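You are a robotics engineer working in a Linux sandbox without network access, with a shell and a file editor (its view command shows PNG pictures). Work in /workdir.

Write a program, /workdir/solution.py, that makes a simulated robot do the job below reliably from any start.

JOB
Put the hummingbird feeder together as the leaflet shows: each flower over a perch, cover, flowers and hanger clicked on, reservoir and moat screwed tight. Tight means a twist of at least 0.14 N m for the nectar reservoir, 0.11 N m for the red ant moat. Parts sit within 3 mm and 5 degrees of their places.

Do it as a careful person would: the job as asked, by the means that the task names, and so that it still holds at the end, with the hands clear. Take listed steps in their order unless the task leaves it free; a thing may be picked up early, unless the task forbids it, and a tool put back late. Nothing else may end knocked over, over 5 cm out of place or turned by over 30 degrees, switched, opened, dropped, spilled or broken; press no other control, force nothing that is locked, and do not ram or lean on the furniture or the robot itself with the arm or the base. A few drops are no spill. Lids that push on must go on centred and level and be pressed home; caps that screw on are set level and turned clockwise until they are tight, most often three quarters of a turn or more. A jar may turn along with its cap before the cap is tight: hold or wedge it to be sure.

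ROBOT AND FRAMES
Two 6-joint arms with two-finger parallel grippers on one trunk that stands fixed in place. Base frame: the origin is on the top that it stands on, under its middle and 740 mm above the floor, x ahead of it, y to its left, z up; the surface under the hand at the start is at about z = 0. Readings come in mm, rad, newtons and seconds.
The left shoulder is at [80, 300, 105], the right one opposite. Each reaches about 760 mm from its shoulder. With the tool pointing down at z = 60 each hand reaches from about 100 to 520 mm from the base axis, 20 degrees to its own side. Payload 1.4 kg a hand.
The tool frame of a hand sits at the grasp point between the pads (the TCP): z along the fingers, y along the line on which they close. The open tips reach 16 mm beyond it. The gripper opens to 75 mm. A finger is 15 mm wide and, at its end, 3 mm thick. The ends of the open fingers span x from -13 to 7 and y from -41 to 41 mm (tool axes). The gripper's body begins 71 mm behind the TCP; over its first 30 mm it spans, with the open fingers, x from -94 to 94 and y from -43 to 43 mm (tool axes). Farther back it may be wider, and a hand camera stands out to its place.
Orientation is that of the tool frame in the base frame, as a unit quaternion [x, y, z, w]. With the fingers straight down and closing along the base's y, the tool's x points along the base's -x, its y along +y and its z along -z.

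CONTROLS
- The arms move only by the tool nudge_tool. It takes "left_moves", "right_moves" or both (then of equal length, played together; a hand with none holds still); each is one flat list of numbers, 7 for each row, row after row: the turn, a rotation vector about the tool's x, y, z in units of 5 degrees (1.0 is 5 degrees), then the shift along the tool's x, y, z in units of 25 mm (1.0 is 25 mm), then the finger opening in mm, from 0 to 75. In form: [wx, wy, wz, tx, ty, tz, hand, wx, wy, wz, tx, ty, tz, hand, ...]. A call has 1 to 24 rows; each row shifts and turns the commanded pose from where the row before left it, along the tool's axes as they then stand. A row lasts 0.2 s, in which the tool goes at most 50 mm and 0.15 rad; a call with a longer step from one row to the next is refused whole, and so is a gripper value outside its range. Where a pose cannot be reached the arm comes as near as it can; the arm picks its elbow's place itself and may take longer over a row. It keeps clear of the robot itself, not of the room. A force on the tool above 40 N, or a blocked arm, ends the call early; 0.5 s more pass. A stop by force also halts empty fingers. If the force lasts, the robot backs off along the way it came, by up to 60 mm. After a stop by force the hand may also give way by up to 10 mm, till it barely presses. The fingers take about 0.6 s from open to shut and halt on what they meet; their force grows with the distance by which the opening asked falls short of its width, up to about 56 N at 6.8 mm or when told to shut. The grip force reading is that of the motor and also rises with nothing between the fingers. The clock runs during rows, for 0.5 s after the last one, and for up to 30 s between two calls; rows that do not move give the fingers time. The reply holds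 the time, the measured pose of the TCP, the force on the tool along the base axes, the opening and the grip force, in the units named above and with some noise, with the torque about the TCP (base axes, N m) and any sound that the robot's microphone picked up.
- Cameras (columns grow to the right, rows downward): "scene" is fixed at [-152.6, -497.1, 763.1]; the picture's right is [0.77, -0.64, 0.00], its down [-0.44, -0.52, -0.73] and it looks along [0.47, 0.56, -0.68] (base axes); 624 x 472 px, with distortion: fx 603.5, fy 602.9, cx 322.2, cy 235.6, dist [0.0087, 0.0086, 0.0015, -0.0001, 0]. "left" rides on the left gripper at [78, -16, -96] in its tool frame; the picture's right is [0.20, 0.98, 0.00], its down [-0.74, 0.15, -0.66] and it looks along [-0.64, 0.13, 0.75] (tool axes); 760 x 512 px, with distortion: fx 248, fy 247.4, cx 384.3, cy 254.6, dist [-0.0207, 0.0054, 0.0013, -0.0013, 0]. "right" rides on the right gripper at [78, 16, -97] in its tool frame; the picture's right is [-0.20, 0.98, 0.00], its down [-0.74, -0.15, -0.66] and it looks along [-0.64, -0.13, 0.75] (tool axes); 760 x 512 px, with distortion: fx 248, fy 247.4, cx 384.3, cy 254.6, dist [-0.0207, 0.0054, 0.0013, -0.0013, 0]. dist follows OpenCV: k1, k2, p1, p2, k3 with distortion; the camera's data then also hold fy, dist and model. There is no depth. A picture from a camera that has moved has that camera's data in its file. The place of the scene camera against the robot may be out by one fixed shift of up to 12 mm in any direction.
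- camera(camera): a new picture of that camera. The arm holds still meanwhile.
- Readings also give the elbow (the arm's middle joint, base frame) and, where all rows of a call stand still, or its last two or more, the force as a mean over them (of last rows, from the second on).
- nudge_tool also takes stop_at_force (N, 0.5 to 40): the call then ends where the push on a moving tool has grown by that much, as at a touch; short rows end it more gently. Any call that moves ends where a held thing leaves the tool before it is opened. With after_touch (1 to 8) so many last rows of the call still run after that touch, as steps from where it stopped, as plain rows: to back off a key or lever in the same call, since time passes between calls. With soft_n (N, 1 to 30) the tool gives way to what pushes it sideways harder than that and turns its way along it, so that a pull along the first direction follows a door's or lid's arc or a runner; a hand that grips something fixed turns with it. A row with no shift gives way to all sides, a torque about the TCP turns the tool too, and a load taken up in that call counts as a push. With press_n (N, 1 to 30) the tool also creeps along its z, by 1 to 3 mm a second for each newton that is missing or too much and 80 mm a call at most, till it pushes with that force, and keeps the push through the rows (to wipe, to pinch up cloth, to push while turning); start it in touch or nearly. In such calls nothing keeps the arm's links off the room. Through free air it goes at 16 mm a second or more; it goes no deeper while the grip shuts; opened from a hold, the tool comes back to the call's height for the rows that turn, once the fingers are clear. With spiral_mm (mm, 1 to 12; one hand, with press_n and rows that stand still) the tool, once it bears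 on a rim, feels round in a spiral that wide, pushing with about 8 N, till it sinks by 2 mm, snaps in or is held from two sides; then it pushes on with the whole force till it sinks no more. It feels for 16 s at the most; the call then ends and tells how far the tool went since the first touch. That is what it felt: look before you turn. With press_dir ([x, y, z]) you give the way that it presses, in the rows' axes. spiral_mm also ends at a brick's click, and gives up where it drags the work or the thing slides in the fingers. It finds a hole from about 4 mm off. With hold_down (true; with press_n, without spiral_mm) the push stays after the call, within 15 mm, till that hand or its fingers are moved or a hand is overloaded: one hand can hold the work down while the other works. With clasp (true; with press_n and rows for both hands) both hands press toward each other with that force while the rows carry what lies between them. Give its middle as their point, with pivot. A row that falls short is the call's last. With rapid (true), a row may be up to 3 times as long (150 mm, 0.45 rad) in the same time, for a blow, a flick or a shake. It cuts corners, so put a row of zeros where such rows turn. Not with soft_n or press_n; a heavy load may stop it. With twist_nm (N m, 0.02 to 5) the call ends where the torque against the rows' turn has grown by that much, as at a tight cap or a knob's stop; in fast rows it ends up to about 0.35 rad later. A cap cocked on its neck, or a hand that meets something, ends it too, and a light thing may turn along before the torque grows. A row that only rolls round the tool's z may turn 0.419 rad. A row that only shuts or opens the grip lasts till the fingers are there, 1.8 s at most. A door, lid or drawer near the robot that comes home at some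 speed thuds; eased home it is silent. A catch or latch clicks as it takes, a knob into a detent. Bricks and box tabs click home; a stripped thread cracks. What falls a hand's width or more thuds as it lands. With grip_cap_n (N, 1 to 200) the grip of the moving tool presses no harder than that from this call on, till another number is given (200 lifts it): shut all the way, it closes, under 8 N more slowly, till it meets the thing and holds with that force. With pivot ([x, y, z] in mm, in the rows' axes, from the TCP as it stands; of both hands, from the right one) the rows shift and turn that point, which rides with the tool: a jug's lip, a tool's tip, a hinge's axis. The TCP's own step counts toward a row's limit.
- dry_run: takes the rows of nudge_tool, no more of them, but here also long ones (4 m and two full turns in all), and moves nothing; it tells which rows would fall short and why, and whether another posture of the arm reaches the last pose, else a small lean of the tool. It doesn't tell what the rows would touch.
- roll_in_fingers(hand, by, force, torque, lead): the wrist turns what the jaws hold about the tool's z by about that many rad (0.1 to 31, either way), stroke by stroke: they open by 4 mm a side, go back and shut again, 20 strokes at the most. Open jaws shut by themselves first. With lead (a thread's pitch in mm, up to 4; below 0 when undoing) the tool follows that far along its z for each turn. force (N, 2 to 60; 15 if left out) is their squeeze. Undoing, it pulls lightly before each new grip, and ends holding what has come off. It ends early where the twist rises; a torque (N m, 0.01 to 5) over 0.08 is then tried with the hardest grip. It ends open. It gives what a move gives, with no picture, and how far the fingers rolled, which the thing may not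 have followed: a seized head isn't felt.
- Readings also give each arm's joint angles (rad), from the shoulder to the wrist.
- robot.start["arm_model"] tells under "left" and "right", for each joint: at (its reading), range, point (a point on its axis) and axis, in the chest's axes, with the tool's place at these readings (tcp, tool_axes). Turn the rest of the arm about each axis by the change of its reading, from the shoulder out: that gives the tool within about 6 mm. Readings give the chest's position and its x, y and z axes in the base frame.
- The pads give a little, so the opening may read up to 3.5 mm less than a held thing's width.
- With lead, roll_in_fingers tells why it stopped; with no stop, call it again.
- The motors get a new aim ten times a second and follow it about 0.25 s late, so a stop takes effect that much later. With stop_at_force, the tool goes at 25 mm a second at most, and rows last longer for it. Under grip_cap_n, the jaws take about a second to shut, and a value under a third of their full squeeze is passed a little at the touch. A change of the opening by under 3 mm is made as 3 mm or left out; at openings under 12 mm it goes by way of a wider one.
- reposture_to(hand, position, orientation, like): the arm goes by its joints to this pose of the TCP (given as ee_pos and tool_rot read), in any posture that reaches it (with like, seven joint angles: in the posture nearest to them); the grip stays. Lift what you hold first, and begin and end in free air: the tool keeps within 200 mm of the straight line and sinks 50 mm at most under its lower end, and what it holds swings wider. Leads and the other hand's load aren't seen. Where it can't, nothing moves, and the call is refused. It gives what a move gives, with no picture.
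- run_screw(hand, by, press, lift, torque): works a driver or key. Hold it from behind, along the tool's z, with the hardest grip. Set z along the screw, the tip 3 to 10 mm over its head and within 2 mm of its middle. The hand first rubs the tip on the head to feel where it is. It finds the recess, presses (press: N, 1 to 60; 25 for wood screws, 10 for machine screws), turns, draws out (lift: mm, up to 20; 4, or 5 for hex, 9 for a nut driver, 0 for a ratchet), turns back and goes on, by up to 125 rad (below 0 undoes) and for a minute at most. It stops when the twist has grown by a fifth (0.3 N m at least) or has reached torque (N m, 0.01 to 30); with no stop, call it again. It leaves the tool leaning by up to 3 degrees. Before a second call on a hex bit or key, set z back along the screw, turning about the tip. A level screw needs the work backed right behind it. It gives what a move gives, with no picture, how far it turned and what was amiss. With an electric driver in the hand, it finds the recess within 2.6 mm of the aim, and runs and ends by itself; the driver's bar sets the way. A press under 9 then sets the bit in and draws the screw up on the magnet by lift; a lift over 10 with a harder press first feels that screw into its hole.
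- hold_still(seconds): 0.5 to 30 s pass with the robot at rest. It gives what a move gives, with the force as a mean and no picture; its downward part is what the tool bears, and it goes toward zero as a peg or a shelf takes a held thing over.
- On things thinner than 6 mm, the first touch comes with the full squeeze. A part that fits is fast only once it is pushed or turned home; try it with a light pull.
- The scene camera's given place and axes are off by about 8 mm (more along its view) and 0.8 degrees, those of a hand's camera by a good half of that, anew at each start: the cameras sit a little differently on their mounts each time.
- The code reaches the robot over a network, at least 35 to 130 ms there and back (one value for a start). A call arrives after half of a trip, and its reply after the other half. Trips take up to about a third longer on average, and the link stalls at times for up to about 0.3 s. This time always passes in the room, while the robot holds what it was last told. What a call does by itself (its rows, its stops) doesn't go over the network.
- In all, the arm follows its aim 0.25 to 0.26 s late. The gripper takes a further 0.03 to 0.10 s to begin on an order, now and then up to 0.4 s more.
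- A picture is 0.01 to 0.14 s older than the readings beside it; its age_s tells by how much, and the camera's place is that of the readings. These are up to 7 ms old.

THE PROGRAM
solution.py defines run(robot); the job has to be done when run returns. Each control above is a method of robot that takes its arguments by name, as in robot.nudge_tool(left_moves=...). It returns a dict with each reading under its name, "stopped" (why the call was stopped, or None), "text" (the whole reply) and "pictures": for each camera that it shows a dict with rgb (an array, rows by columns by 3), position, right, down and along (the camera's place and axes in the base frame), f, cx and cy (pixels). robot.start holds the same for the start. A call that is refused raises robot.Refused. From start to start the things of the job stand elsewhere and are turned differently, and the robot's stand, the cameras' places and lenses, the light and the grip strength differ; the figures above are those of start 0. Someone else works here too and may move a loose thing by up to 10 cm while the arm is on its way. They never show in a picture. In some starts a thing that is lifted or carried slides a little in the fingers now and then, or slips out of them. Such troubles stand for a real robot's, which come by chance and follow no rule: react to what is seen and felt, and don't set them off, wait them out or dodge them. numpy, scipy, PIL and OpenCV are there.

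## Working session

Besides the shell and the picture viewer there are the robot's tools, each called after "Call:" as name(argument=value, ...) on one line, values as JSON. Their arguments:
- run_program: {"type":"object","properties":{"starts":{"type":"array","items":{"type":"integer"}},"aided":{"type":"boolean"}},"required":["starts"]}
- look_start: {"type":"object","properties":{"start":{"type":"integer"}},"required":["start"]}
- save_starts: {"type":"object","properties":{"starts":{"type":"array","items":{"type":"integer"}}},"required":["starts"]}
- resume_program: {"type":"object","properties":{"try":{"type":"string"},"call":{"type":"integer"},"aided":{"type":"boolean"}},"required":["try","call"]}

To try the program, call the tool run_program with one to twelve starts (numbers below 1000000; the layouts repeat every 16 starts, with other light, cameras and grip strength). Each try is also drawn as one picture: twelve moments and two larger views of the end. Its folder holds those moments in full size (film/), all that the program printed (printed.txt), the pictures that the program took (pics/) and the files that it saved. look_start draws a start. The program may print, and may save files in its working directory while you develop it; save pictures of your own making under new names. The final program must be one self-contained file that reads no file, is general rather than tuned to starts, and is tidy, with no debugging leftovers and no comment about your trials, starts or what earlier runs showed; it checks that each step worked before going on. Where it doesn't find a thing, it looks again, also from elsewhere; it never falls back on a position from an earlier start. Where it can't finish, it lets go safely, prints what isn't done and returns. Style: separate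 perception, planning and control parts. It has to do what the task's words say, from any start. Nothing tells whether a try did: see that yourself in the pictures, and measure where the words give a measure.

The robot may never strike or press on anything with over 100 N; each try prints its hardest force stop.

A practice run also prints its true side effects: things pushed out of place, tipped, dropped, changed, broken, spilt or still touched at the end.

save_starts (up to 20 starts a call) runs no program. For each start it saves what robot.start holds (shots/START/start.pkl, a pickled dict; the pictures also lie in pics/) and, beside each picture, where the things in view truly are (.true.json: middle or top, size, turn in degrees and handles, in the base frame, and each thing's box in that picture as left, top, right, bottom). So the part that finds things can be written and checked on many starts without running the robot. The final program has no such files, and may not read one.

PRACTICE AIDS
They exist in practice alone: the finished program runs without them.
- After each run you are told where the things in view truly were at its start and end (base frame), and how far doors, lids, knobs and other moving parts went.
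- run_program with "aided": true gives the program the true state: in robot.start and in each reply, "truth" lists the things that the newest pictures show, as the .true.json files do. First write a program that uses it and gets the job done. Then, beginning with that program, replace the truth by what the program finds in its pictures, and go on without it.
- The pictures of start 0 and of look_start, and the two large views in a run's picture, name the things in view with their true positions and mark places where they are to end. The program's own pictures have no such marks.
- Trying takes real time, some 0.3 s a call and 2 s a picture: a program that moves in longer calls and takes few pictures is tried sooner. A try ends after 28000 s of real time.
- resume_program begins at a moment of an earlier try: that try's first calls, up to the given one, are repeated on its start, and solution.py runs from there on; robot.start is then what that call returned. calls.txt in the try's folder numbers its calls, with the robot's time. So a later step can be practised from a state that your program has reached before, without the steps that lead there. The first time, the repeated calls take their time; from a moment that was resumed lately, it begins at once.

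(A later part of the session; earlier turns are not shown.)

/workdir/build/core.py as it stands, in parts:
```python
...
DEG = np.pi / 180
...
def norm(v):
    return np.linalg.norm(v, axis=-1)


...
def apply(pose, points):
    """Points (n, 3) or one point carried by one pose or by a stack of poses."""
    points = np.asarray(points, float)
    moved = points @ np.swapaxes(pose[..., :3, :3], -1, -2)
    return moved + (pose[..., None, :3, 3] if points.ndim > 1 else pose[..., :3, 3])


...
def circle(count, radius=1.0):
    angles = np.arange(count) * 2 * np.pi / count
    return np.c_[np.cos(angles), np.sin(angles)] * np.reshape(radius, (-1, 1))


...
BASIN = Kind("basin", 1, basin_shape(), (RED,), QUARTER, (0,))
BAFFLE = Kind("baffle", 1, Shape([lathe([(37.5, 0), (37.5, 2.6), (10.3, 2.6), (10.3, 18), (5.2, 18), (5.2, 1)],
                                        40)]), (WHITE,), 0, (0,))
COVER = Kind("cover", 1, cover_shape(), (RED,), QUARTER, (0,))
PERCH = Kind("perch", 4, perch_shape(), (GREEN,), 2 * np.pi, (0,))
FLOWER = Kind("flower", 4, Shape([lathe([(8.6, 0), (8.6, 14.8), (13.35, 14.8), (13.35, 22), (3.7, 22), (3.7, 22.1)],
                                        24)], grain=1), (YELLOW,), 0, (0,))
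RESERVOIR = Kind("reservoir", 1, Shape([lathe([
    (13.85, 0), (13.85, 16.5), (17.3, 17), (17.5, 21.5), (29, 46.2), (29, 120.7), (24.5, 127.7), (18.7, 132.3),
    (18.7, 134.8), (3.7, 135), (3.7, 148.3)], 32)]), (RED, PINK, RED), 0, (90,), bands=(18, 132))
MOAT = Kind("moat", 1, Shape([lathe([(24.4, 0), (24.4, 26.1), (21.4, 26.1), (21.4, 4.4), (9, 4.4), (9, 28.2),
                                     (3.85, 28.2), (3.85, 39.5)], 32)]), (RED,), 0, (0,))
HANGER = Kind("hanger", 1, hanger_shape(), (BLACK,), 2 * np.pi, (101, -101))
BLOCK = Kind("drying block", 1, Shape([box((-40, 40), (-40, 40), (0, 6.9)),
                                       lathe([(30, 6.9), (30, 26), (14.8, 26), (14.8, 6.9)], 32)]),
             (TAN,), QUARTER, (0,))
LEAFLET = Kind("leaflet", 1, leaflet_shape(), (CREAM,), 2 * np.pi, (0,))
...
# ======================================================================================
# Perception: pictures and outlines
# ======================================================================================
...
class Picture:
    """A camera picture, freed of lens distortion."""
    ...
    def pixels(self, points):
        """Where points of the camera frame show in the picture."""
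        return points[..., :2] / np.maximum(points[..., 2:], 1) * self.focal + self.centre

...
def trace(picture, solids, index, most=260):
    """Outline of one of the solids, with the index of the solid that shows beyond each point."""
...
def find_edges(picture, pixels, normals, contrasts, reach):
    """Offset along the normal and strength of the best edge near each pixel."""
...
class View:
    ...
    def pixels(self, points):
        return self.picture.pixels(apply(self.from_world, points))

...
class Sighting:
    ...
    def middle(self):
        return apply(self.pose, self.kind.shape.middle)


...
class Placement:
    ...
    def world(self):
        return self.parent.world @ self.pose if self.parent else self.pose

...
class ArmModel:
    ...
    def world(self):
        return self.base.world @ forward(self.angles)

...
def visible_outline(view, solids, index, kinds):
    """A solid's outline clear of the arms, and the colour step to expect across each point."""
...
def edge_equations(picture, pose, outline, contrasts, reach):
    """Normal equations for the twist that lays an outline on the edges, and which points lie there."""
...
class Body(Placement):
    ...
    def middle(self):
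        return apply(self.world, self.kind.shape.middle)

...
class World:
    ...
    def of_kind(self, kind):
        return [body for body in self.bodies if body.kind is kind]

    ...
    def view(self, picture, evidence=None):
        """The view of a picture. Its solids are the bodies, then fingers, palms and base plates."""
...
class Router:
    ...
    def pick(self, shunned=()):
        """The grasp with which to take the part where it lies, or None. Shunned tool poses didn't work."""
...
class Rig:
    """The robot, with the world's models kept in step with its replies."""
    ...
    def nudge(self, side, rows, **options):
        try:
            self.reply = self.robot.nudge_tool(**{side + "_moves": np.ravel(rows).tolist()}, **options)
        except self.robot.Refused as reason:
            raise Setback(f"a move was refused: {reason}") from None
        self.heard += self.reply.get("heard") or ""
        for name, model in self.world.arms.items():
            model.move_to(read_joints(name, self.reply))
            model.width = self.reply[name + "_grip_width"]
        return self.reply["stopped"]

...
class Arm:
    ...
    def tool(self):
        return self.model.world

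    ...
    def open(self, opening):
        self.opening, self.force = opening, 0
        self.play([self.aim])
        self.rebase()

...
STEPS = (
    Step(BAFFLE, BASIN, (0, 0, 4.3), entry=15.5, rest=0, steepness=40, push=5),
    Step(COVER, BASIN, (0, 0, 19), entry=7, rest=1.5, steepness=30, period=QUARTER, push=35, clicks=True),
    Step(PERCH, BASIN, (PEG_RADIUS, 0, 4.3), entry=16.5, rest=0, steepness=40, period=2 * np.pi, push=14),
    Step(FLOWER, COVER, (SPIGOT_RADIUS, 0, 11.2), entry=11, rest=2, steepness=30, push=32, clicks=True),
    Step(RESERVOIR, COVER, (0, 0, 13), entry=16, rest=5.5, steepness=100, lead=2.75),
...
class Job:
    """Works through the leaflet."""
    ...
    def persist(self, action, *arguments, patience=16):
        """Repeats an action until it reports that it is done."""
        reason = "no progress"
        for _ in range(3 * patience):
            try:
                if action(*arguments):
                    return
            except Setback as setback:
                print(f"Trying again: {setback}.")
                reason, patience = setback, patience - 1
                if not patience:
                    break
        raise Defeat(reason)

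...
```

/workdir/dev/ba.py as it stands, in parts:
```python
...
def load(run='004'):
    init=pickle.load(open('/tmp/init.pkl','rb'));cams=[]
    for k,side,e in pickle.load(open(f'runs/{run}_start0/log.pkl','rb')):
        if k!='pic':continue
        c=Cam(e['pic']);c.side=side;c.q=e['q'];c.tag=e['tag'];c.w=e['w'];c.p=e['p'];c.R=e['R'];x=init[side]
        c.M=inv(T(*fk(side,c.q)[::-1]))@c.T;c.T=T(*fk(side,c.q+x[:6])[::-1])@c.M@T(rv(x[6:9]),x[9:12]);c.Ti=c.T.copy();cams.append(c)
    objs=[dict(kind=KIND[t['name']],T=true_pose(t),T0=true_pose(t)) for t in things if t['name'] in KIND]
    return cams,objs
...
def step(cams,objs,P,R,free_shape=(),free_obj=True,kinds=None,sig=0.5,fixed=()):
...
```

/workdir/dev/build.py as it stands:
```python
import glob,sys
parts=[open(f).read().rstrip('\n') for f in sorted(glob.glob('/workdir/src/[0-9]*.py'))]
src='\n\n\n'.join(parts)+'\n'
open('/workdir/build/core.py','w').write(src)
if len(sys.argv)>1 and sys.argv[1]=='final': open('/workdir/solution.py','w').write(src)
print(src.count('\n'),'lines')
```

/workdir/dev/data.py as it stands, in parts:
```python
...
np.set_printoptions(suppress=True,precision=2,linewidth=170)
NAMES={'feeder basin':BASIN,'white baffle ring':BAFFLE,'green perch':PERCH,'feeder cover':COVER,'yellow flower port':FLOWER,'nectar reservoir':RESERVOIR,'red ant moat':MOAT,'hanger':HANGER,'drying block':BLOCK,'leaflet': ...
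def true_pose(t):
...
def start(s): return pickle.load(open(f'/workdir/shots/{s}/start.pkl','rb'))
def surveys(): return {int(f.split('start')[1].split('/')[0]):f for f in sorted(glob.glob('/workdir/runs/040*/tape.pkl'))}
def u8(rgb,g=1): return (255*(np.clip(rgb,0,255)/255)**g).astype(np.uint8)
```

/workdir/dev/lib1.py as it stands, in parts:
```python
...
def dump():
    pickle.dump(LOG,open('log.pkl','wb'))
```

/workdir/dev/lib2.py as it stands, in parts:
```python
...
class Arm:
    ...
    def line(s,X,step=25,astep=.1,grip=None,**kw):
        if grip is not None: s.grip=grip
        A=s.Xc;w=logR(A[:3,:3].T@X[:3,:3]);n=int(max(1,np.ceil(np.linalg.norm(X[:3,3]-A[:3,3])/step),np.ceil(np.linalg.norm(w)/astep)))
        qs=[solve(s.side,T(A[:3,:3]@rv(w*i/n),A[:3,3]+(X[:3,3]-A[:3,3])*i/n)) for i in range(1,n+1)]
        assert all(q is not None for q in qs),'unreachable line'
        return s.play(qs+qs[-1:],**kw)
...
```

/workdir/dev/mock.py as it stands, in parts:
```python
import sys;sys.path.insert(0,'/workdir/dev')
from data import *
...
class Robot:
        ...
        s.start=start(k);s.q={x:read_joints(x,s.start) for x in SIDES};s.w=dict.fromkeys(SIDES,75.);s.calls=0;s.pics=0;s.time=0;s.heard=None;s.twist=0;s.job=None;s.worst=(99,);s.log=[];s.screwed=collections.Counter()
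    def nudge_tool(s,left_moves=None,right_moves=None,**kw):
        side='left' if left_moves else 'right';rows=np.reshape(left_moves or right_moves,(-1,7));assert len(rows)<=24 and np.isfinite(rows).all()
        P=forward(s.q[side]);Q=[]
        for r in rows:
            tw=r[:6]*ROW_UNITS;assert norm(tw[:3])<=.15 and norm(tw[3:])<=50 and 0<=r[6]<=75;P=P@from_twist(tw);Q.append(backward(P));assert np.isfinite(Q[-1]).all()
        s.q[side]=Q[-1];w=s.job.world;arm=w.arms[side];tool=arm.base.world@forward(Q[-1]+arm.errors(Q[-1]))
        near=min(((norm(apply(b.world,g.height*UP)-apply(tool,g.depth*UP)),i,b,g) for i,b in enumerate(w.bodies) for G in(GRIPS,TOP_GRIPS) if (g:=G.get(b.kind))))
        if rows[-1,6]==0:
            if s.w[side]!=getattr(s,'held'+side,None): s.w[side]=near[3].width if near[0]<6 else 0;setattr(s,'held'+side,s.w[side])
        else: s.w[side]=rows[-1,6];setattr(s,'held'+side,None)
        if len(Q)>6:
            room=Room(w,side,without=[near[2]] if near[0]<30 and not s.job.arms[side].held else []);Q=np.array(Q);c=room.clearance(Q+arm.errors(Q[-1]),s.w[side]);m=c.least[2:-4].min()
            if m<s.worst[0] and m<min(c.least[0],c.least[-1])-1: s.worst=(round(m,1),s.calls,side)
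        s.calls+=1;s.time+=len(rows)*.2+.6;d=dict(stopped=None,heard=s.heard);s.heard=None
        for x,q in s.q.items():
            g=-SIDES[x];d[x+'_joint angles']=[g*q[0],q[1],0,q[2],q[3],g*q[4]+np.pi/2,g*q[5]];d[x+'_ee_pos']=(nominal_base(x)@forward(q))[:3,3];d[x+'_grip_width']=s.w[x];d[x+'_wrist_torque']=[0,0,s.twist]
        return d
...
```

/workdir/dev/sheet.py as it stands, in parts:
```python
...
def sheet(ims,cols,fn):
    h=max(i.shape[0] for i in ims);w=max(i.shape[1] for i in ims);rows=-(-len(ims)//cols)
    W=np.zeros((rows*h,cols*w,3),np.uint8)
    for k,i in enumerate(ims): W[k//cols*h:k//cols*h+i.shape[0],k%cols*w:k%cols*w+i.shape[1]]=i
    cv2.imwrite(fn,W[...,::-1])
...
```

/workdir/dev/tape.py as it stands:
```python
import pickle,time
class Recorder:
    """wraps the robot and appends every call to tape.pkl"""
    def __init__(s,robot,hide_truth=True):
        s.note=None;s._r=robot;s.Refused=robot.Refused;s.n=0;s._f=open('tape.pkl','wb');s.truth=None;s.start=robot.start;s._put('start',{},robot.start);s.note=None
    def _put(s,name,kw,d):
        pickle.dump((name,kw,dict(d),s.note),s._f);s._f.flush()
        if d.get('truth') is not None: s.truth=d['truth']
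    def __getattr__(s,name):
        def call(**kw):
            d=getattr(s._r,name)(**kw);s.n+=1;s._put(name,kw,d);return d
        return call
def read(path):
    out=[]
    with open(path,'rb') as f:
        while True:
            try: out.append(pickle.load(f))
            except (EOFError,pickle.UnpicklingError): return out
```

```bash
cd /workdir; cat > dev/harness.py <<'EOF'
"""dev wrapper: tape, log, checkpoints, resume"""
import sys,os,shutil,pickle,time,glob,traceback,json,collections,io
os.environ['OMP_NUM_THREADS']='1'
sys.path[:0]=['/workdir/build','/workdir/dev']
import core
from core import *
np.set_printoptions(suppress=True,precision=1,linewidth=200)
NAMES={'feeder basin':BASIN,'white baffle ring':BAFFLE,'green perch':PERCH,'feeder cover':COVER,'yellow flower port':FLOWER,'nectar reservoir':RESERVOIR,'red ant moat':MOAT,'hanger':HANGER,'drying block':BLOCK,'leaflet':LEAFLET}
KINDS={k.name:k for k in NAMES.values()}
class P(pickle.Pickler):
    def persistent_id(s,o):
        if isinstance(o,Kind): return ('kind',o.name)
        if isinstance(o,Step): return ('step',o.kind.name)
        if isinstance(o,Proxy): return ('robot',0)
class U(pickle.Unpickler):
    robot=None
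    def persistent_load(s,p): return KINDS[p[1]] if p[0]=='kind' else next(t for t in STEPS if t.kind.name==p[1]) if p[0]=='step' else s.robot
def load_job(path,robot):
    u=U(open(path,'rb'));u.robot=robot;return u.load()
class Proxy:
    def __init__(s,robot,n=0,record=True):
        s.r=robot;s.Refused=robot.Refused;s.n=n;s.truth={};s.start=s.keep(robot.start,True);s.clock=robot.start['clock'];s.pics=0
        s.f=open('tape.pkl','wb') if record else None;s.put('start',{},s.start)
    def keep(s,d,pics):
        d={k:d[k] for k in d.keys() if k!='pictures' or pics}
        if pics: d['pictures']={c:dict(p) for c,p in dict(d['pictures']).items()}
        s.last=d
        return d
    def put(s,name,kw,d):
        if s.f: pickle.dump((name,kw,d,s.n),s.f);s.f.flush()
    def __getattr__(s,name):
        def call(**kw):
            d=s.keep(getattr(s.r,name)(**kw),name=='camera');s.n+=1;s.clock=d.get('clock',s.clock);s.put(name,kw,d);s.pics+=name=='camera'
            if name=='nudge_tool':
                side='left' if 'left_moves' in kw else 'right';rows=np.reshape(kw[side+'_moves'],(-1,7))
                log(f"  . {side[0]} {len(rows)}r F{np.array(d[side+'_wrist_force'])} Tz{d[side+'_wrist_torque'][2]:.2f} w{d[side+'_grip_width']:.1f} z{d[side+'_ee_pos'][2]:.1f}"+(f" STOP {d['stopped']}" if d['stopped'] else '')+(f" HEARD {d['heard']}" if d.get('heard') else ''))
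            return d
        return call
G=dict(log=None,proxy=None,depth=0,hook=None)
def log(text):
    G['log'].write(f"{G['proxy'].n:4d} {G['proxy'].clock:6.0f} "+' '*G['depth']+text+'\n');G['log'].flush()
def short(a):
    if isinstance(a,Body): return f'{a.kind.name}@{a.middle.round()}'
    if isinstance(a,Step): return a.kind.name
    if isinstance(a,Kind): return a.name
    if isinstance(a,Move): return f'[{a.side} tilt{np.arccos(-a.tool[2,2])/DEG:.0f} at{a.tool[:3,3].round()} c{a.cost:.1f} b{[b.kind.name for b in a.blockers]} g{a.goal}]'
    if isinstance(a,(str,bool,int)): return str(a)
    if isinstance(a,(float,np.floating,np.bool_)): return f'{a:.2f}'
    return ''
def report(w,truth):
    out=[];T=[(NAMES.get(t['name']),t) for t in truth or []]
    def err(b):
        c=[(norm(np.array(t['centre'])-b.middle),i) for i,(k,t) in enumerate(T) if k is b.kind]
        return b.middle-T[min(c)[1]][1]['centre'] if c and min(c)[0]<60 else None
    ref=err(w.feeder) if w.feeder in w.bodies else None
    for b in w.bodies:
        tag=('H' if isinstance(b.parent,ArmModel) else 'F' if b.parent or b is w.feeder else '')
        if not(b.seen or b.absent or tag=='H' or b.unsettled or not b.confirmed): continue
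        e=err(b);s=b.kind.name[:3]+tag+('' if b.seen else '!' if b.absent else '-')+('' if b.confirmed else '?')+('~' if b.unsettled else '')
        if e is not None and b.kind is not LEAFLET:
            if tag and ref is not None and b is not w.feeder:
                if tag=='H' or b.unsettled: s+=str(e-ref).replace('  ',' ')
            else: s+=str(e).replace('  ',' ') if tag else f'{norm(e):.0f}'
        out.append(s)
    return ' '.join(out)
def instrument():
    def wrap_(cls,name,result=False):
        f=getattr(cls,name)
        def g(self,*a,**kw):
            if not result: log(f"{name}({' '.join(filter(None,map(short,a)))})")
            G['depth']+=1;t=time.process_time()
            try: r=f(self,*a,**kw)
            except Setback as e:
                if not getattr(e,'told',0): e.told=1;log(f'SETBACK {e}')
                raise
            finally: G['depth']-=1
            if result: log(f"{name}({' '.join(filter(None,map(short,a)))}) -> {short(r)} {time.process_time()-t:.1f}s")
            return r
        setattr(cls,name,g)
    for cls,names in((Scout,'survey make_out search look_at_part'),(Handler,'let_go approach take set_down stow'),(Job,'put_on press press_again screw')):
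        for n in names.split():
            if hasattr(cls,n): wrap_(cls,n)
    for cls,names in((Router,'pick place'),(Arm,'lower close travel'),(Job,'examine')):
        for n in names.split(): wrap_(cls,n,True)
    look=Rig.look
    def g(rig,cam):
        t=time.process_time();look(rig,cam);log(f"LOOK {cam} {time.process_time()-t:.1f}s "+report(rig.world,G['proxy'].last.get('truth')))
        if G['hook']: G['hook'](rig,cam)
    Rig.look=g
    persist=Job.persist
    def p(job,action,*a,**kw):
        def act(*a):
            n=G['proxy'].n
            if G['proxy'].f:
                os.makedirs('ck',exist_ok=True)
                with open(f"ck/{n}_{G['proxy'].clock:.1f}.pkl",'wb') as f: P(f).dump(job)
            log(f"== CK {action.__name__} {' '.join(map(short,a))}");return action(*a)
        return persist(job,act,*a,**kw)
    Job.persist=p
def run(robot):
    t0=time.time();shutil.copy('/workdir/build/core.py','core_used.py');G['log']=open('log.txt','w');instrument()
    clock=robot.start['clock']
    if clock>0:
        c=json.load(open('/workdir/dev/resume.json'));path,=glob.glob(f"/workdir/runs/{c['try']}*/ck/{c['call']}_*.pkl")
        px=G['proxy']=Proxy(robot,c['call']);job=load_job(path,px);job.rig.reply=px.start
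    else:
        px=G['proxy']=Proxy(robot);job=Job(px);log('START '+report(job.world,robot.start.get('truth')))
    limit=json.load(open('/workdir/dev/limit.json')) if os.path.exists('/workdir/dev/limit.json') else {}
    class Enough(BaseException): pass
    buf=io.StringIO();out=sys.stdout;count=[0]
    def pr(*a):
        text=' '.join(map(str,a));log('PRINT '+text);buf.write(f'[{px.n}] '+text.replace('Trying again: ','')+' ')
        count[0]+='Trying' in text
        if count[0]>=limit.get('setbacks',99): raise Enough
    core.print=pr
    adv=Job.advance
    def a(job,step):
        if step.kind.name==limit.get('until') : raise Enough
        return adv(job,step)
    Job.advance=a
    try: job.run()
    except Enough: buf.write('ENOUGH')
    except Exception: log(traceback.format_exc());buf.write(traceback.format_exc()[-500:])
    print(buf.getvalue()[-900:]);print(f'calls {px.n} pics {px.pics} clock {px.clock:.0f} real {time.time()-t0:.0f} cpu {time.process_time():.0f}')
EOF
cat > solution.py <<'EOF'
import sys;sys.path.insert(0,'/workdir/dev')
from harness import run
EOF
echo '{"setbacks":4}' > dev/limit.json; python3 dev/build.py; python3 -c "
import sys;sys.path.insert(0,'dev')
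import harness"
```

```text
2760 lines
```

Call:
run_program(starts=[0,2], aided=true)

```text
start 0: the program ran to its end; ended at 1500 s after 789 calls; force stops 0; side effects: none; picture: runs/042_start0/film.png
truly, at the start (base frame, mm): feeder basin middle [250.0, 21.0, 13.0], turned -64.0 degrees; white baffle ring middle [422.0, 457.0, 9.0], turned -120.0 degrees; green perch middle [169.0, 316.0, 10.0], turned 160.0 degrees; green perch middle [328.0, 389.0, 10.0], turned 97.0 degrees; green perch middle [349.0, -336.0, 10.0], turned 141.0 degrees; green perch middle [431.0, 35.0, 10.0], turned -166.0 degrees; feeder cover middle [364.0, 266.0, 15.0], turned -87.0 degrees; yellow flower port middle [219.0, 187.0, 11.0], turned -86.0 degrees; yellow flower port middle [216.0, -201.0, 11.0], turned -122.0 degrees; yellow flower port middle [419.0, 105.0, 11.0], turned -137.0 degrees; yellow flower port middle [360.0, -244.0, 11.0], turned -26.0 degrees; nectar reservoir middle [155.0, -69.0, 29.0], turned -58.0 degrees; red ant moat middle [445.0, -286.0, 20.0], turned -120.0 degrees; hanger middle [447.0, -42.0, 8.0], turned 2.0 degrees; drying block middle [410.0, -150.0, 13.0], turned -90.0 degrees; leaflet middle [614.0, 20.0, 133.0], turned -90.0 degrees
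truly, at the end (base frame, mm): feeder basin middle [264.0, 12.0, 13.0], turned -89.0 degrees; white baffle ring middle [264.0, 11.0, 13.0], turned -169.0 degrees; green perch middle [169.0, 316.0, 10.0], turned 160.0 degrees; green perch middle [328.0, 389.0, 10.0], turned 97.0 degrees; green perch middle [349.0, -336.0, 10.0], turned 141.0 degrees; green perch middle [431.0, 35.0, 10.0], turned -166.0 degrees; feeder cover middle [364.0, 266.0, 15.0], turned -87.0 degrees; yellow flower port middle [219.0, 187.0, 11.0], turned -86.0 degrees; yellow flower port middle [216.0, -201.0, 11.0], turned -122.0 degrees; yellow flower port middle [419.0, 105.0, 11.0], turned -137.0 degrees; yellow flower port middle [360.0, -244.0, 11.0], turned -26.0 degrees; nectar reservoir middle [291.0, -223.0, 29.0], turned -29.0 degrees; red ant moat middle [445.0, -286.0, 20.0], turned -120.0 degrees; hanger middle [447.0, -42.0, 8.0], turned 2.0 degrees; drying block middle [410.0, -150.0, 13.0], turned -90.0 degrees
[788] Giving up: no progress. Not done: baffle, cover, perch, flower, reservoir, moat, hanger. 
calls 789 pics 125 clock 1500 real 948 cpu 205

start 2: the program ran to its end; ended at 1504 s after 800 calls; force stops 0; side effects: none; picture: runs/042_start2/film.png
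truly, at the start (base frame, mm): feeder basin middle [314.0, -204.0, 13.0], turned -180.0 degrees; white baffle ring middle [157.0, -186.0, 9.0], turned -79.0 degrees; green perch middle [139.0, 99.0, 10.0], turned -38.0 degrees; green perch middle [451.0, 212.0, 10.0], turned 80.0 degrees; green perch middle [81.0, -445.0, 10.0], turned 22.0 degrees; green perch middle [541.0, -446.0, 10.0], turned -80.0 degrees; feeder cover middle [406.0, 51.0, 15.0], turned -97.0 degrees; yellow flower port middle [159.0, -83.0, 11.0], turned -35.0 degrees; yellow flower port middle [274.0, -363.0, 11.0], turned 137.0 degrees; yellow flower port middle [253.0, -100.0, 11.0], turned -9.0 degrees; yellow flower port middle [176.0, -308.0, 11.0], turned -62.0 degrees; nectar reservoir middle [327.0, -576.0, 29.0], turned -34.0 degrees; red ant moat middle [449.0, -163.0, 20.0], turned 38.0 degrees; hanger middle [329.0, -76.0, 8.0], turned 2.0 degrees; drying block middle [410.0, -350.0, 13.0], turned -90.0 degrees; leaflet middle [614.0, -180.0, 133.0], turned -90.0 degrees
truly, at the end (base frame, mm): feeder basin middle [302.0, 21.0, 13.0], turned 180.0 degrees; white baffle ring middle [303.0, 21.0, 13.0], turned -126.0 degrees; green perch middle [139.0, 99.0, 10.0], turned -38.0 degrees; green perch middle [451.0, 212.0, 10.0], turned 80.0 degrees; green perch middle [81.0, -445.0, 10.0], turned 22.0 degrees; green perch middle [541.0, -446.0, 10.0], turned -80.0 degrees; feeder cover middle [349.0, 275.0, 15.0], turned 164.0 degrees; yellow flower port middle [274.0, -363.0, 11.0], turned 137.0 degrees; yellow flower port middle [253.0, -100.0, 11.0], turned -9.0 degrees; yellow flower port middle [176.0, -308.0, 11.0], turned -62.0 degrees; nectar reservoir middle [327.0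, -576.0, 29.0], turned -34.0 degrees; red ant moat middle [449.0, -163.0, 20.0], turned 38.0 degrees; hanger middle [124.0, -6.0, 8.0], turned -1.0 degrees; drying block middle [410.0, -350.0, 13.0], turned -90.0 degrees; leaflet middle [614.0, -180.0, 133.0], turned -90.0 degrees
[799] Giving up: no progress. Not done: baffle, cover, perch, flower, reservoir, moat, hanger. 
calls 800 pics 129 clock 1504 real 914 cpu 180
```

```bash
cd /workdir; grep -v '^ *[0-9]* *[0-9]* *\. ' runs/042_start0/log.txt | head -120 | cut -c1-220
```

```text
   0      0 START lea flo-?4 per2 per-?4 moa2 bas-?3 han2 dry1 flo2
   0      0 == CK look_round 
   0      0 survey()
   1     19  travel() -> True 0.9s
   2     19  LOOK left 1.1s lea flo-?4 flo4 baf13 per11 per3 per11 bas-?2
   3     25  travel() -> True 0.9s
   4     25  LOOK left 0.5s lea flo-?3 flo2 baf10 per2 cov5 bas-?4 han2
   5     31  travel() -> True 1.0s
   6     31  LOOK left 1.1s lea flo-?3 flo2 per2 cov4 moa5 bas5 han1 dry2 flo6 res6
   7     36  travel() -> True 0.8s
   8     36  LOOK left 0.7s lea flo5 flo1 per5 per1 cov3 bas4 han2 res5
  10     47  travel() -> True 1.1s
  11     47  LOOK left 0.4s lea flo5 flo0 baf7 per6 per6 cov3
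  12     52  travel() -> True 1.0s
  13     52  LOOK left 0.4s lea flo5 flo1 baf8 per6 per1 cov3 bas4 han2 dry3
  14     57  travel() -> True 0.8s
  15     57  LOOK right 0.4s lea per4 moa3 han1 dry1 flo3
  16     62  travel() -> True 1.0s
  17     62  LOOK right 0.2s lea moa2 han1 dry1
  18     68  travel() -> True 1.0s
  19     68  LOOK right 1.1s lea flo4 per1 per5 cov3 moa4 bas3 han0 dry1 flo3 res4
  20     74  travel() -> True 0.9s
  21     74  LOOK right 0.7s lea flo4 per6 per2 per6 cov3 bas3 han0 dry1 flo3 flo3 res4
  23     84  travel() -> True 1.0s
  24     84  LOOK right 0.3s lea per4 moa4 han1 dry1 flo3 flo4
  25     89  travel() -> True 0.9s
  26     89  LOOK right 0.4s lea per4 per2 moa4 bas3 han1 dry1 flo3
  27     89  LOOK scene 3.8s baf-?1
  27     89  search()
  27     89   make_out(baffle@[423. 457.   9.])
  27     89    look_at_part(baffle@[423. 457.   9.])
  28     98     travel() -> True 1.0s
  29     98     LOOK left 0.5s baf6
  29     98 == CK place_basin 
  29     98 pick() -> [left tilt0 at[252.  23.  23.] c7.0 b['reservoir'] gNone] 0.2s
  29     98 stow(reservoir@[156. -65.  29.])
  29     98  pick() -> [right tilt0 at[171. -55.  30.] c0.0 b[] gNone] 0.2s
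  29     98  take(reservoir@[156. -65.  29.] [right tilt0 at[171. -55.  30.] c0.0 b[] gNone])
  29     98   approach(reservoir@[156. -65.  29.] [right tilt0 at[171. -55.  30.] c0.0 b[] gNone])
  30    103    travel() -> True 1.1s
  31    108    travel() -> True 1.2s
  32    108    LOOK right 2.6s lea flo4 flo1 per4 per5 per2 per5 moa3 bas3 dry1 flo2 flo3 res4 baf7
  40    123   close() -> True 0.0s
  42    126   LOOK right 0.6s lea flo4 flo2 per4 per5 per2 per5 moa3 dry1 flo2 flo3 resH[2. 4.3 0.2] baf7
  42    126  place() -> [right tilt0 at[ 298. -206.   28.] c0.0 b[] g5] 0.0s
  42    126  set_down(reservoir@[157. -63.  89.] [right tilt0 at[ 298. -206.   28.] c0.0 b[] g5])
  43    129   travel() -> True 0.1s
  44    129   LOOK right 0.7s flo4 flo2 per4 per5 per2 per5 cov3 moa3 bas3 han1 flo2 flo3 resH[-0.8 2.7 0.3]
  48    137   lower() -> -1.05 0.0s
  49    138   let_go(75)
  52    143    LOOK right 0.7s flo2 per4 per5 per2 per5 cov4 moa3 bas3 han1 dry1 flo2 flo3 res3
  52    143 pick() -> [left tilt0 at[251.  23.  23.] c0.0 b[] gNone] 0.1s
  52    143 take(basin@[251.  23.  13.] [left tilt0 at[251.  23.  23.] c0.0 b[] gNone])
  52    143  approach(basin@[251.  23.  13.] [left tilt0 at[251.  23.  23.] c0.0 b[] gNone])
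  53    149   travel() -> True 1.1s
  54    154   travel() -> True 1.3s
  55    154   LOOK left 0.7s lea flo4 per2 per5 cov6 bas2 han1
  60    163  close() -> True 0.0s
  62    165  LOOK left 0.7s lea flo4 per2 per5 basH[ 0.7 1.3 -0.2] han1
  62    165 place() -> [left tilt0 at[270.  10.  23.] c0.0 b[] g0] 0.0s
  62    165 set_down(basin@[251.  24.  49.] [left tilt0 at[270.  10.  23.] c0.0 b[] g0])
  63    168  travel() -> True 0.0s
  64    168  LOOK left 0.7s lea flo3 per5 cov4 basH[0.6 1.5 0.1] han1 dry1 res3
  68    176  lower() -> -0.59 0.0s
  69    177  let_go(32)
  72    181   LOOK left 0.7s lea flo4 per5 per5 cov4 bas2 han1 dry1 res2 baf7 flo2
  72    181 == CK a baffle
  72    181 pick() -> [left tilt20 at[429. 453.  22.] c0.7 b[] gNone] 0.2s
  72    181 take(baffle@[428. 455.   9.] [left tilt20 at[429. 453.  22.] c0.7 b[] gNone])
  72    181  approach(baffle@[428. 455.   9.] [left tilt20 at[429. 453.  22.] c0.7 b[] gNone])
  73    187   travel() -> True 0.1s
  74    187   LOOK left 0.4s flo4 per6 cov4 basF[0.9 1.9 0. ] baf7
  82    198  close() -> True 0.0s
  84    200  LOOK left 0.4s flo3 per5 cov4 basF[0.2 1.7 0. ] bafH[ 4.5 -3.5 0.4]
  84    200 place() -> [left tilt21 at[271.  13.  28.] c0.4 b[] g0] 0.0s
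  84    200 put_on(baffle baffle@[427. 454.  37.] [left tilt21 at[271.  13.  28.] c0.4 b[] g0])
  86    210  travel() -> True 1.2s
  87    210  LOOK left 0.7s lea flo3 per1 per4 basF[-0.1 1.4 -0. ] han1 bafH[ 0. -1.  1.6]
  94    218  LOOK left 0.6s lea flo3 per1 per4 basF[-0.2 1.3 -0. ] han1 dry1 bafH[ 0. -0.9 3. ]
 106    236  lower() -> 1.45 0.0s
 106    236  press(baffle baffle@[267.   9.  15.])
 108    240  let_go(40)
 111    244   LOOK left 0.4s lea flo3 per1 per4 basF[-0.2 1.2 0. ] han1 dry1 bafF~[-0. -0.5 3.1]
 111    244 == CK a baffle
 111    244 examine(baffle baffle@[268.  10.  16.]) -> True 0.0s
 111    244 press_again(baffle baffle@[268.  10.  16.])
 111    244  approach(baffle@[268.  10.  16.] [right tilt0 at[268.  10.  29.] c0.2 b[] gNone])
 112    250   travel() -> True 1.2s
 113    257   travel() -> True 1.4s
 114    257   LOOK right 3.2s lea flo3 per1 per4 basF[-0.2 1.2 0. ] bafF flo1
 118    267  close() -> True 0.0s
 119    269  press(baffle baffle@[268.  10.  16.])
 121    272  let_go(40)
 124    276   LOOK right 0.8s lea flo3 per1 basF[-0.2 1.2 0. ] han1 bafF~[ 1.4 -0.9 3.3] flo1
 124    276 == CK a baffle
 124    276 examine(baffle baffle@[268.  10.  16.]) -> True 0.0s
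 124    276 press_again(baffle baffle@[268.  10.  16.])
 124    276  approach(baffle@[268.  10.  16.] [right tilt0 at[268.  10.  29.] c0.2 b[] gNone])
 125    278   travel() -> True 0.0s
 126    278   LOOK right 0.7s lea flo3 per1 basF[-0.2 1.1 0. ] han1 bafF flo1
 133    289  close() -> True 0.0s
 134    291  press(baffle baffle@[268.  10.  16.])
 136    294  let_go(40)
 139    298   LOOK right 3.0s lea flo3 per1 basF[0.7 1.1 0. ] bafF~[-0.3 -0.8 3.1] flo1
 139    298 == CK a baffle
 139    298 examine(baffle baffle@[268.  10.  16.]) -> True 0.0s
 139    298 press_again(baffle baffle@[268.  10.  16.])
 139    298  approach(baffle@[268.  10.  16.] [right tilt0 at[268.  10.  29.] c0.2 b[] gNone])
 140    305   travel() -> True 0.0s
 141    305   LOOK right 1.0s lea flo4 per2 cov4 basF[1.1 1.7 0. ] han0 dry1 bafF per6
 145    312  close() -> True 0.0s
 146    314  press(baffle baffle@[267.  10.  16.])
 148    318  let_go(40)
 151    321   LOOK right 0.6s lea flo4 per2 cov5 basF[1.3 1.9 0. ] han0 dry0 bafF~[-1.5 -1.2 3.6] per6
 151    321 == CK a baffle
 151    321 examine(baffle baffle@[268.  11.  17.]) -> True 0.0s
 151    321 press_again(baffle baffle@[268.  11.  17.])
 151    321  approach(baffle@[268.  11.  17.] [right tilt0 at[268.  11.  30.] c0.2 b[] gNone])
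 152    324   travel() -> True 0.0s
 153    324   LOOK right 0.6s lea flo5 per2 cov5 basF[1.5 2.1 0. ] han1 dry0 bafF per6
```

```bash
cd /workdir; cat > dev/post.py <<'EOF'
"""offline: replays a recorded try from a checkpoint with the current code's perception"""
import sys;sys.path[:0]=['/workdir/dev']
import harness as H
from harness import *
import tape
from sheet import sheet
def u8(rgb,g=1): return (255*(np.clip(rgb,0,255)/255)**g).astype(np.uint8)
def rundir(t): return glob.glob(f'/workdir/runs/{t}*')[0] if '_' not in t or not os.path.isdir(f'/workdir/runs/{t}') else f'/workdir/runs/{t}'
@lru_cache(maxsize=2)
def calls(t): return {e[3]:e for e in tape.read(rundir(t)+'/tape.pkl')}
class Stop(BaseException): pass
class Player:
    class Refused(Exception): pass
    def __init__(s,t,n,end): s.c=calls(t);s.n=n;s.end=end;s.start=s.c[min(s.c)][2] if n==min(s.c) else dict(s.c[n][2],pictures={})
    def __getattr__(s,name):
        def call(**kw):
            if s.n>=s.end or s.n+1 not in s.c: raise Stop
            s.n+=1;e=s.c[s.n]
            if e[0]!=name: print('DIVERGED at',s.n,name,e[0]);raise Stop
            return e[2]
        return call
_ins=[]
def play(t,end,hook=None,verbose=False,first=None):
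    """runs the job on the tape from the last checkpoint before `first or end` up to call `end`"""
    cks={int(os.path.basename(f).split('_')[0]):f for f in glob.glob(rundir(t)+'/ck/*.pkl')}
    n=max(k for k in cks if k<=(end-1 if first is None else first))
    G['log']=sys.stdout if verbose else open(os.devnull,'w');G['hook']=hook
    if not _ins: instrument();_ins.append(1)
    px=G['proxy']=Proxy(Player(t,n,end),n,record=False);job=load_job(cks[n],px);job.rig.reply=px.start
    core.print=lambda *a:log('PRINT '+' '.join(map(str,a)))
    try: job.run()
    except Stop: pass
    return job
def pic(t,n): e=calls(t)[n];c=e[1]['camera'];return Picture(c,e[2]['pictures'][c])
def truth(t,n): return calls(t)[n][2].get('truth')
def draw(w,pic,scale=1):
    v=w.view(pic);im=u8(cv2.resize(pic.rgb,None,fx=scale,fy=scale,interpolation=cv2.INTER_CUBIC),.75)
    for i,(sh,pose) in enumerate(v.solids[:-4]):
        o=trace(pic,v.solids,i);b=v.bodies[i] if i<len(v.bodies) else None
        col=(255,255,0) if b is None else (0,255,255) if b.seen else (0,0,255) if b.confirmed else (255,0,255)
        for u in pic.pixels(apply(pose,o.points)): cv2.circle(im,tuple((((u+.5)*scale-.5)*16).astype(int).tolist()),9,col,-1,cv2.LINE_AA,4)
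    return im
def closeup(w,pic,b,n=480,reach=2,marks=True,pad=.6):
    v=w.view(pic);solids,kinds,i=v.solids,v.kinds,v.bodies.index(b)
    sh,P=solids[i];u=pic.pixels(apply(P,sh.vertices)).clip(0,pic.size);c=(u.min(0)+u.max(0))/2;h=(u.max(0)-u.min(0)).max()*pad+3;k=n/2/h
    im=u8(cv2.warpAffine(pic.rgb,np.array([[k,0,n/2-k*c[0]],[0,k,n/2-k*c[1]]]),(n,n),flags=cv2.INTER_CUBIC))
    o,con=visible_outline(v,solids,i,kinds)
    if len(o)>2 and marks:
        X_=apply(P,o.points);off,st=find_edges(pic,pic.pixels(X_),o.normals,con,reach);on=edge_equations(pic,P,o,con,reach)[2]
        for u,nn,f,s_,ok,out in zip(pic.pixels(X_),o.normals,off,st,on,con.any(1)):
            a=tuple((((u-c)*k+n/2)*16).astype(int).tolist());e=tuple((((u+nn*f-c)*k+n/2)*16).astype(int).tolist())
            col=((0,255,0) if out else (0,200,255)) if ok else (255,0,0) if s_>2 else (0,0,255)
            cv2.circle(im,a,16,col,-1,cv2.LINE_AA,4);cv2.line(im,a,e,col,1,cv2.LINE_AA,4)
    return np.ascontiguousarray(im[::-1,::-1]) if pic.camera!='scene' else im
def shots(t,ns,kind,n=400,raw=False,pad=.6,pick=None):
    ims=[]
    def hook(rig,cam):
        k=G['proxy'].n
        if k in ns:
            c=rig.world.of_kind(kind);b=pick(c) if pick else max(c,key=lambda b:(isinstance(b.parent,ArmModel),b.unsettled,b.seen,-norm(b.middle-rig.world.cameras[cam].world[:3,3])))
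            for m in ([False,True] if raw else [True]):
                im=closeup(rig.world,pic(t,k),b,n,marks=m,pad=pad);cv2.putText(im,str(k),(4,16),0,.5,(255,255,0));ims.append(im)
    done=-1
    for k in sorted(ns):
        if k>done: play(t,k,hook,first=k-1) if k==max(ns) or True else 0;done=k;ns=[x for x in ns if x!=k]
    return ims
EOF
cat > /tmp/c.py <<'EOF'
import sys;sys.path.insert(0,'/workdir/dev')
from post import *
sheet(shots('042_start0',[74,94,111,114],BASIN,400,raw=False,pad=.5)[2:]+shots('042_start0',[74,94,111,114],BAFFLE,400,raw=True),5,'/tmp/s.png')
EOF
export OMP_NUM_THREADS=1; time python3 /tmp/c.py
```

```text
Traceback (most recent call last):
  File "/tmp/c.py", line 3, in <module>
    sheet(shots('042_start0',[74,94,111,114],BASIN,400,raw=False,pad=.5)[2:]+shots('042_start0',[74,94,111,114],BAFFLE,400,raw=True),5,'/tmp/s.png')
          ~~~~~^^^^^^^^^^^^^^^^^^^^^^^^^^^^^^^^^^^^^^^^^^^^^^^^^^^^^^^^^
  File "/workdir/dev/post.py", line 65, in shots
    if k>done: play(t,k,hook,first=k-1) if k==max(ns) or True else 0;done=k;ns=[x for x in ns if x!=k]
               ~~~~^^^^^^^^^^^^^^^^^^^^
  File "/workdir/dev/post.py", line 29, in play
    px=G['proxy']=Proxy(Player(t,n,end),n,record=False);job=load_job(cks[n],px);job.rig.reply=px.start
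                  ~~~~~^^^^^^^^^^^^^^^^^^^^^^^^^^^^^^^^
  File "/workdir/dev/harness.py", line 22, in __init__
    s.r=robot;s.Refused=robot.Refused;s.n=n;s.truth={};s.start=s.keep(robot.start,True);s.clock=robot.start['clock'];s.pics=0
                                                                                                ~~~~~~~~~~~^^^^^^^^^
KeyError: 'clock'

real	0m0.772s
user	0m0.549s
sys	0m0.197s
```

View /tmp/s.png

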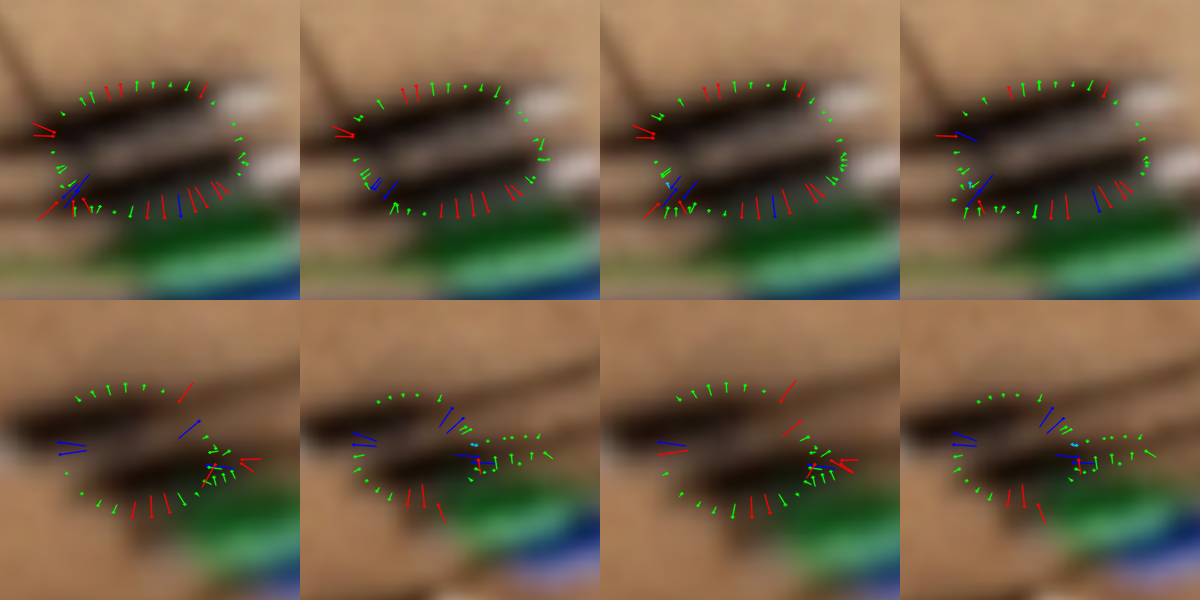

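```bash
cd /workdir; sed -i "s/s.clock=robot.start\['clock'\];s.pics=0/s.clock=robot.start.get('clock',0);s.pics=0/" dev/harness.py; export OMP_NUM_THREADS=1; time python3 /tmp/c.py
```

```text
real	0m27.589s
user	0m27.469s
sys	0m0.328s
```

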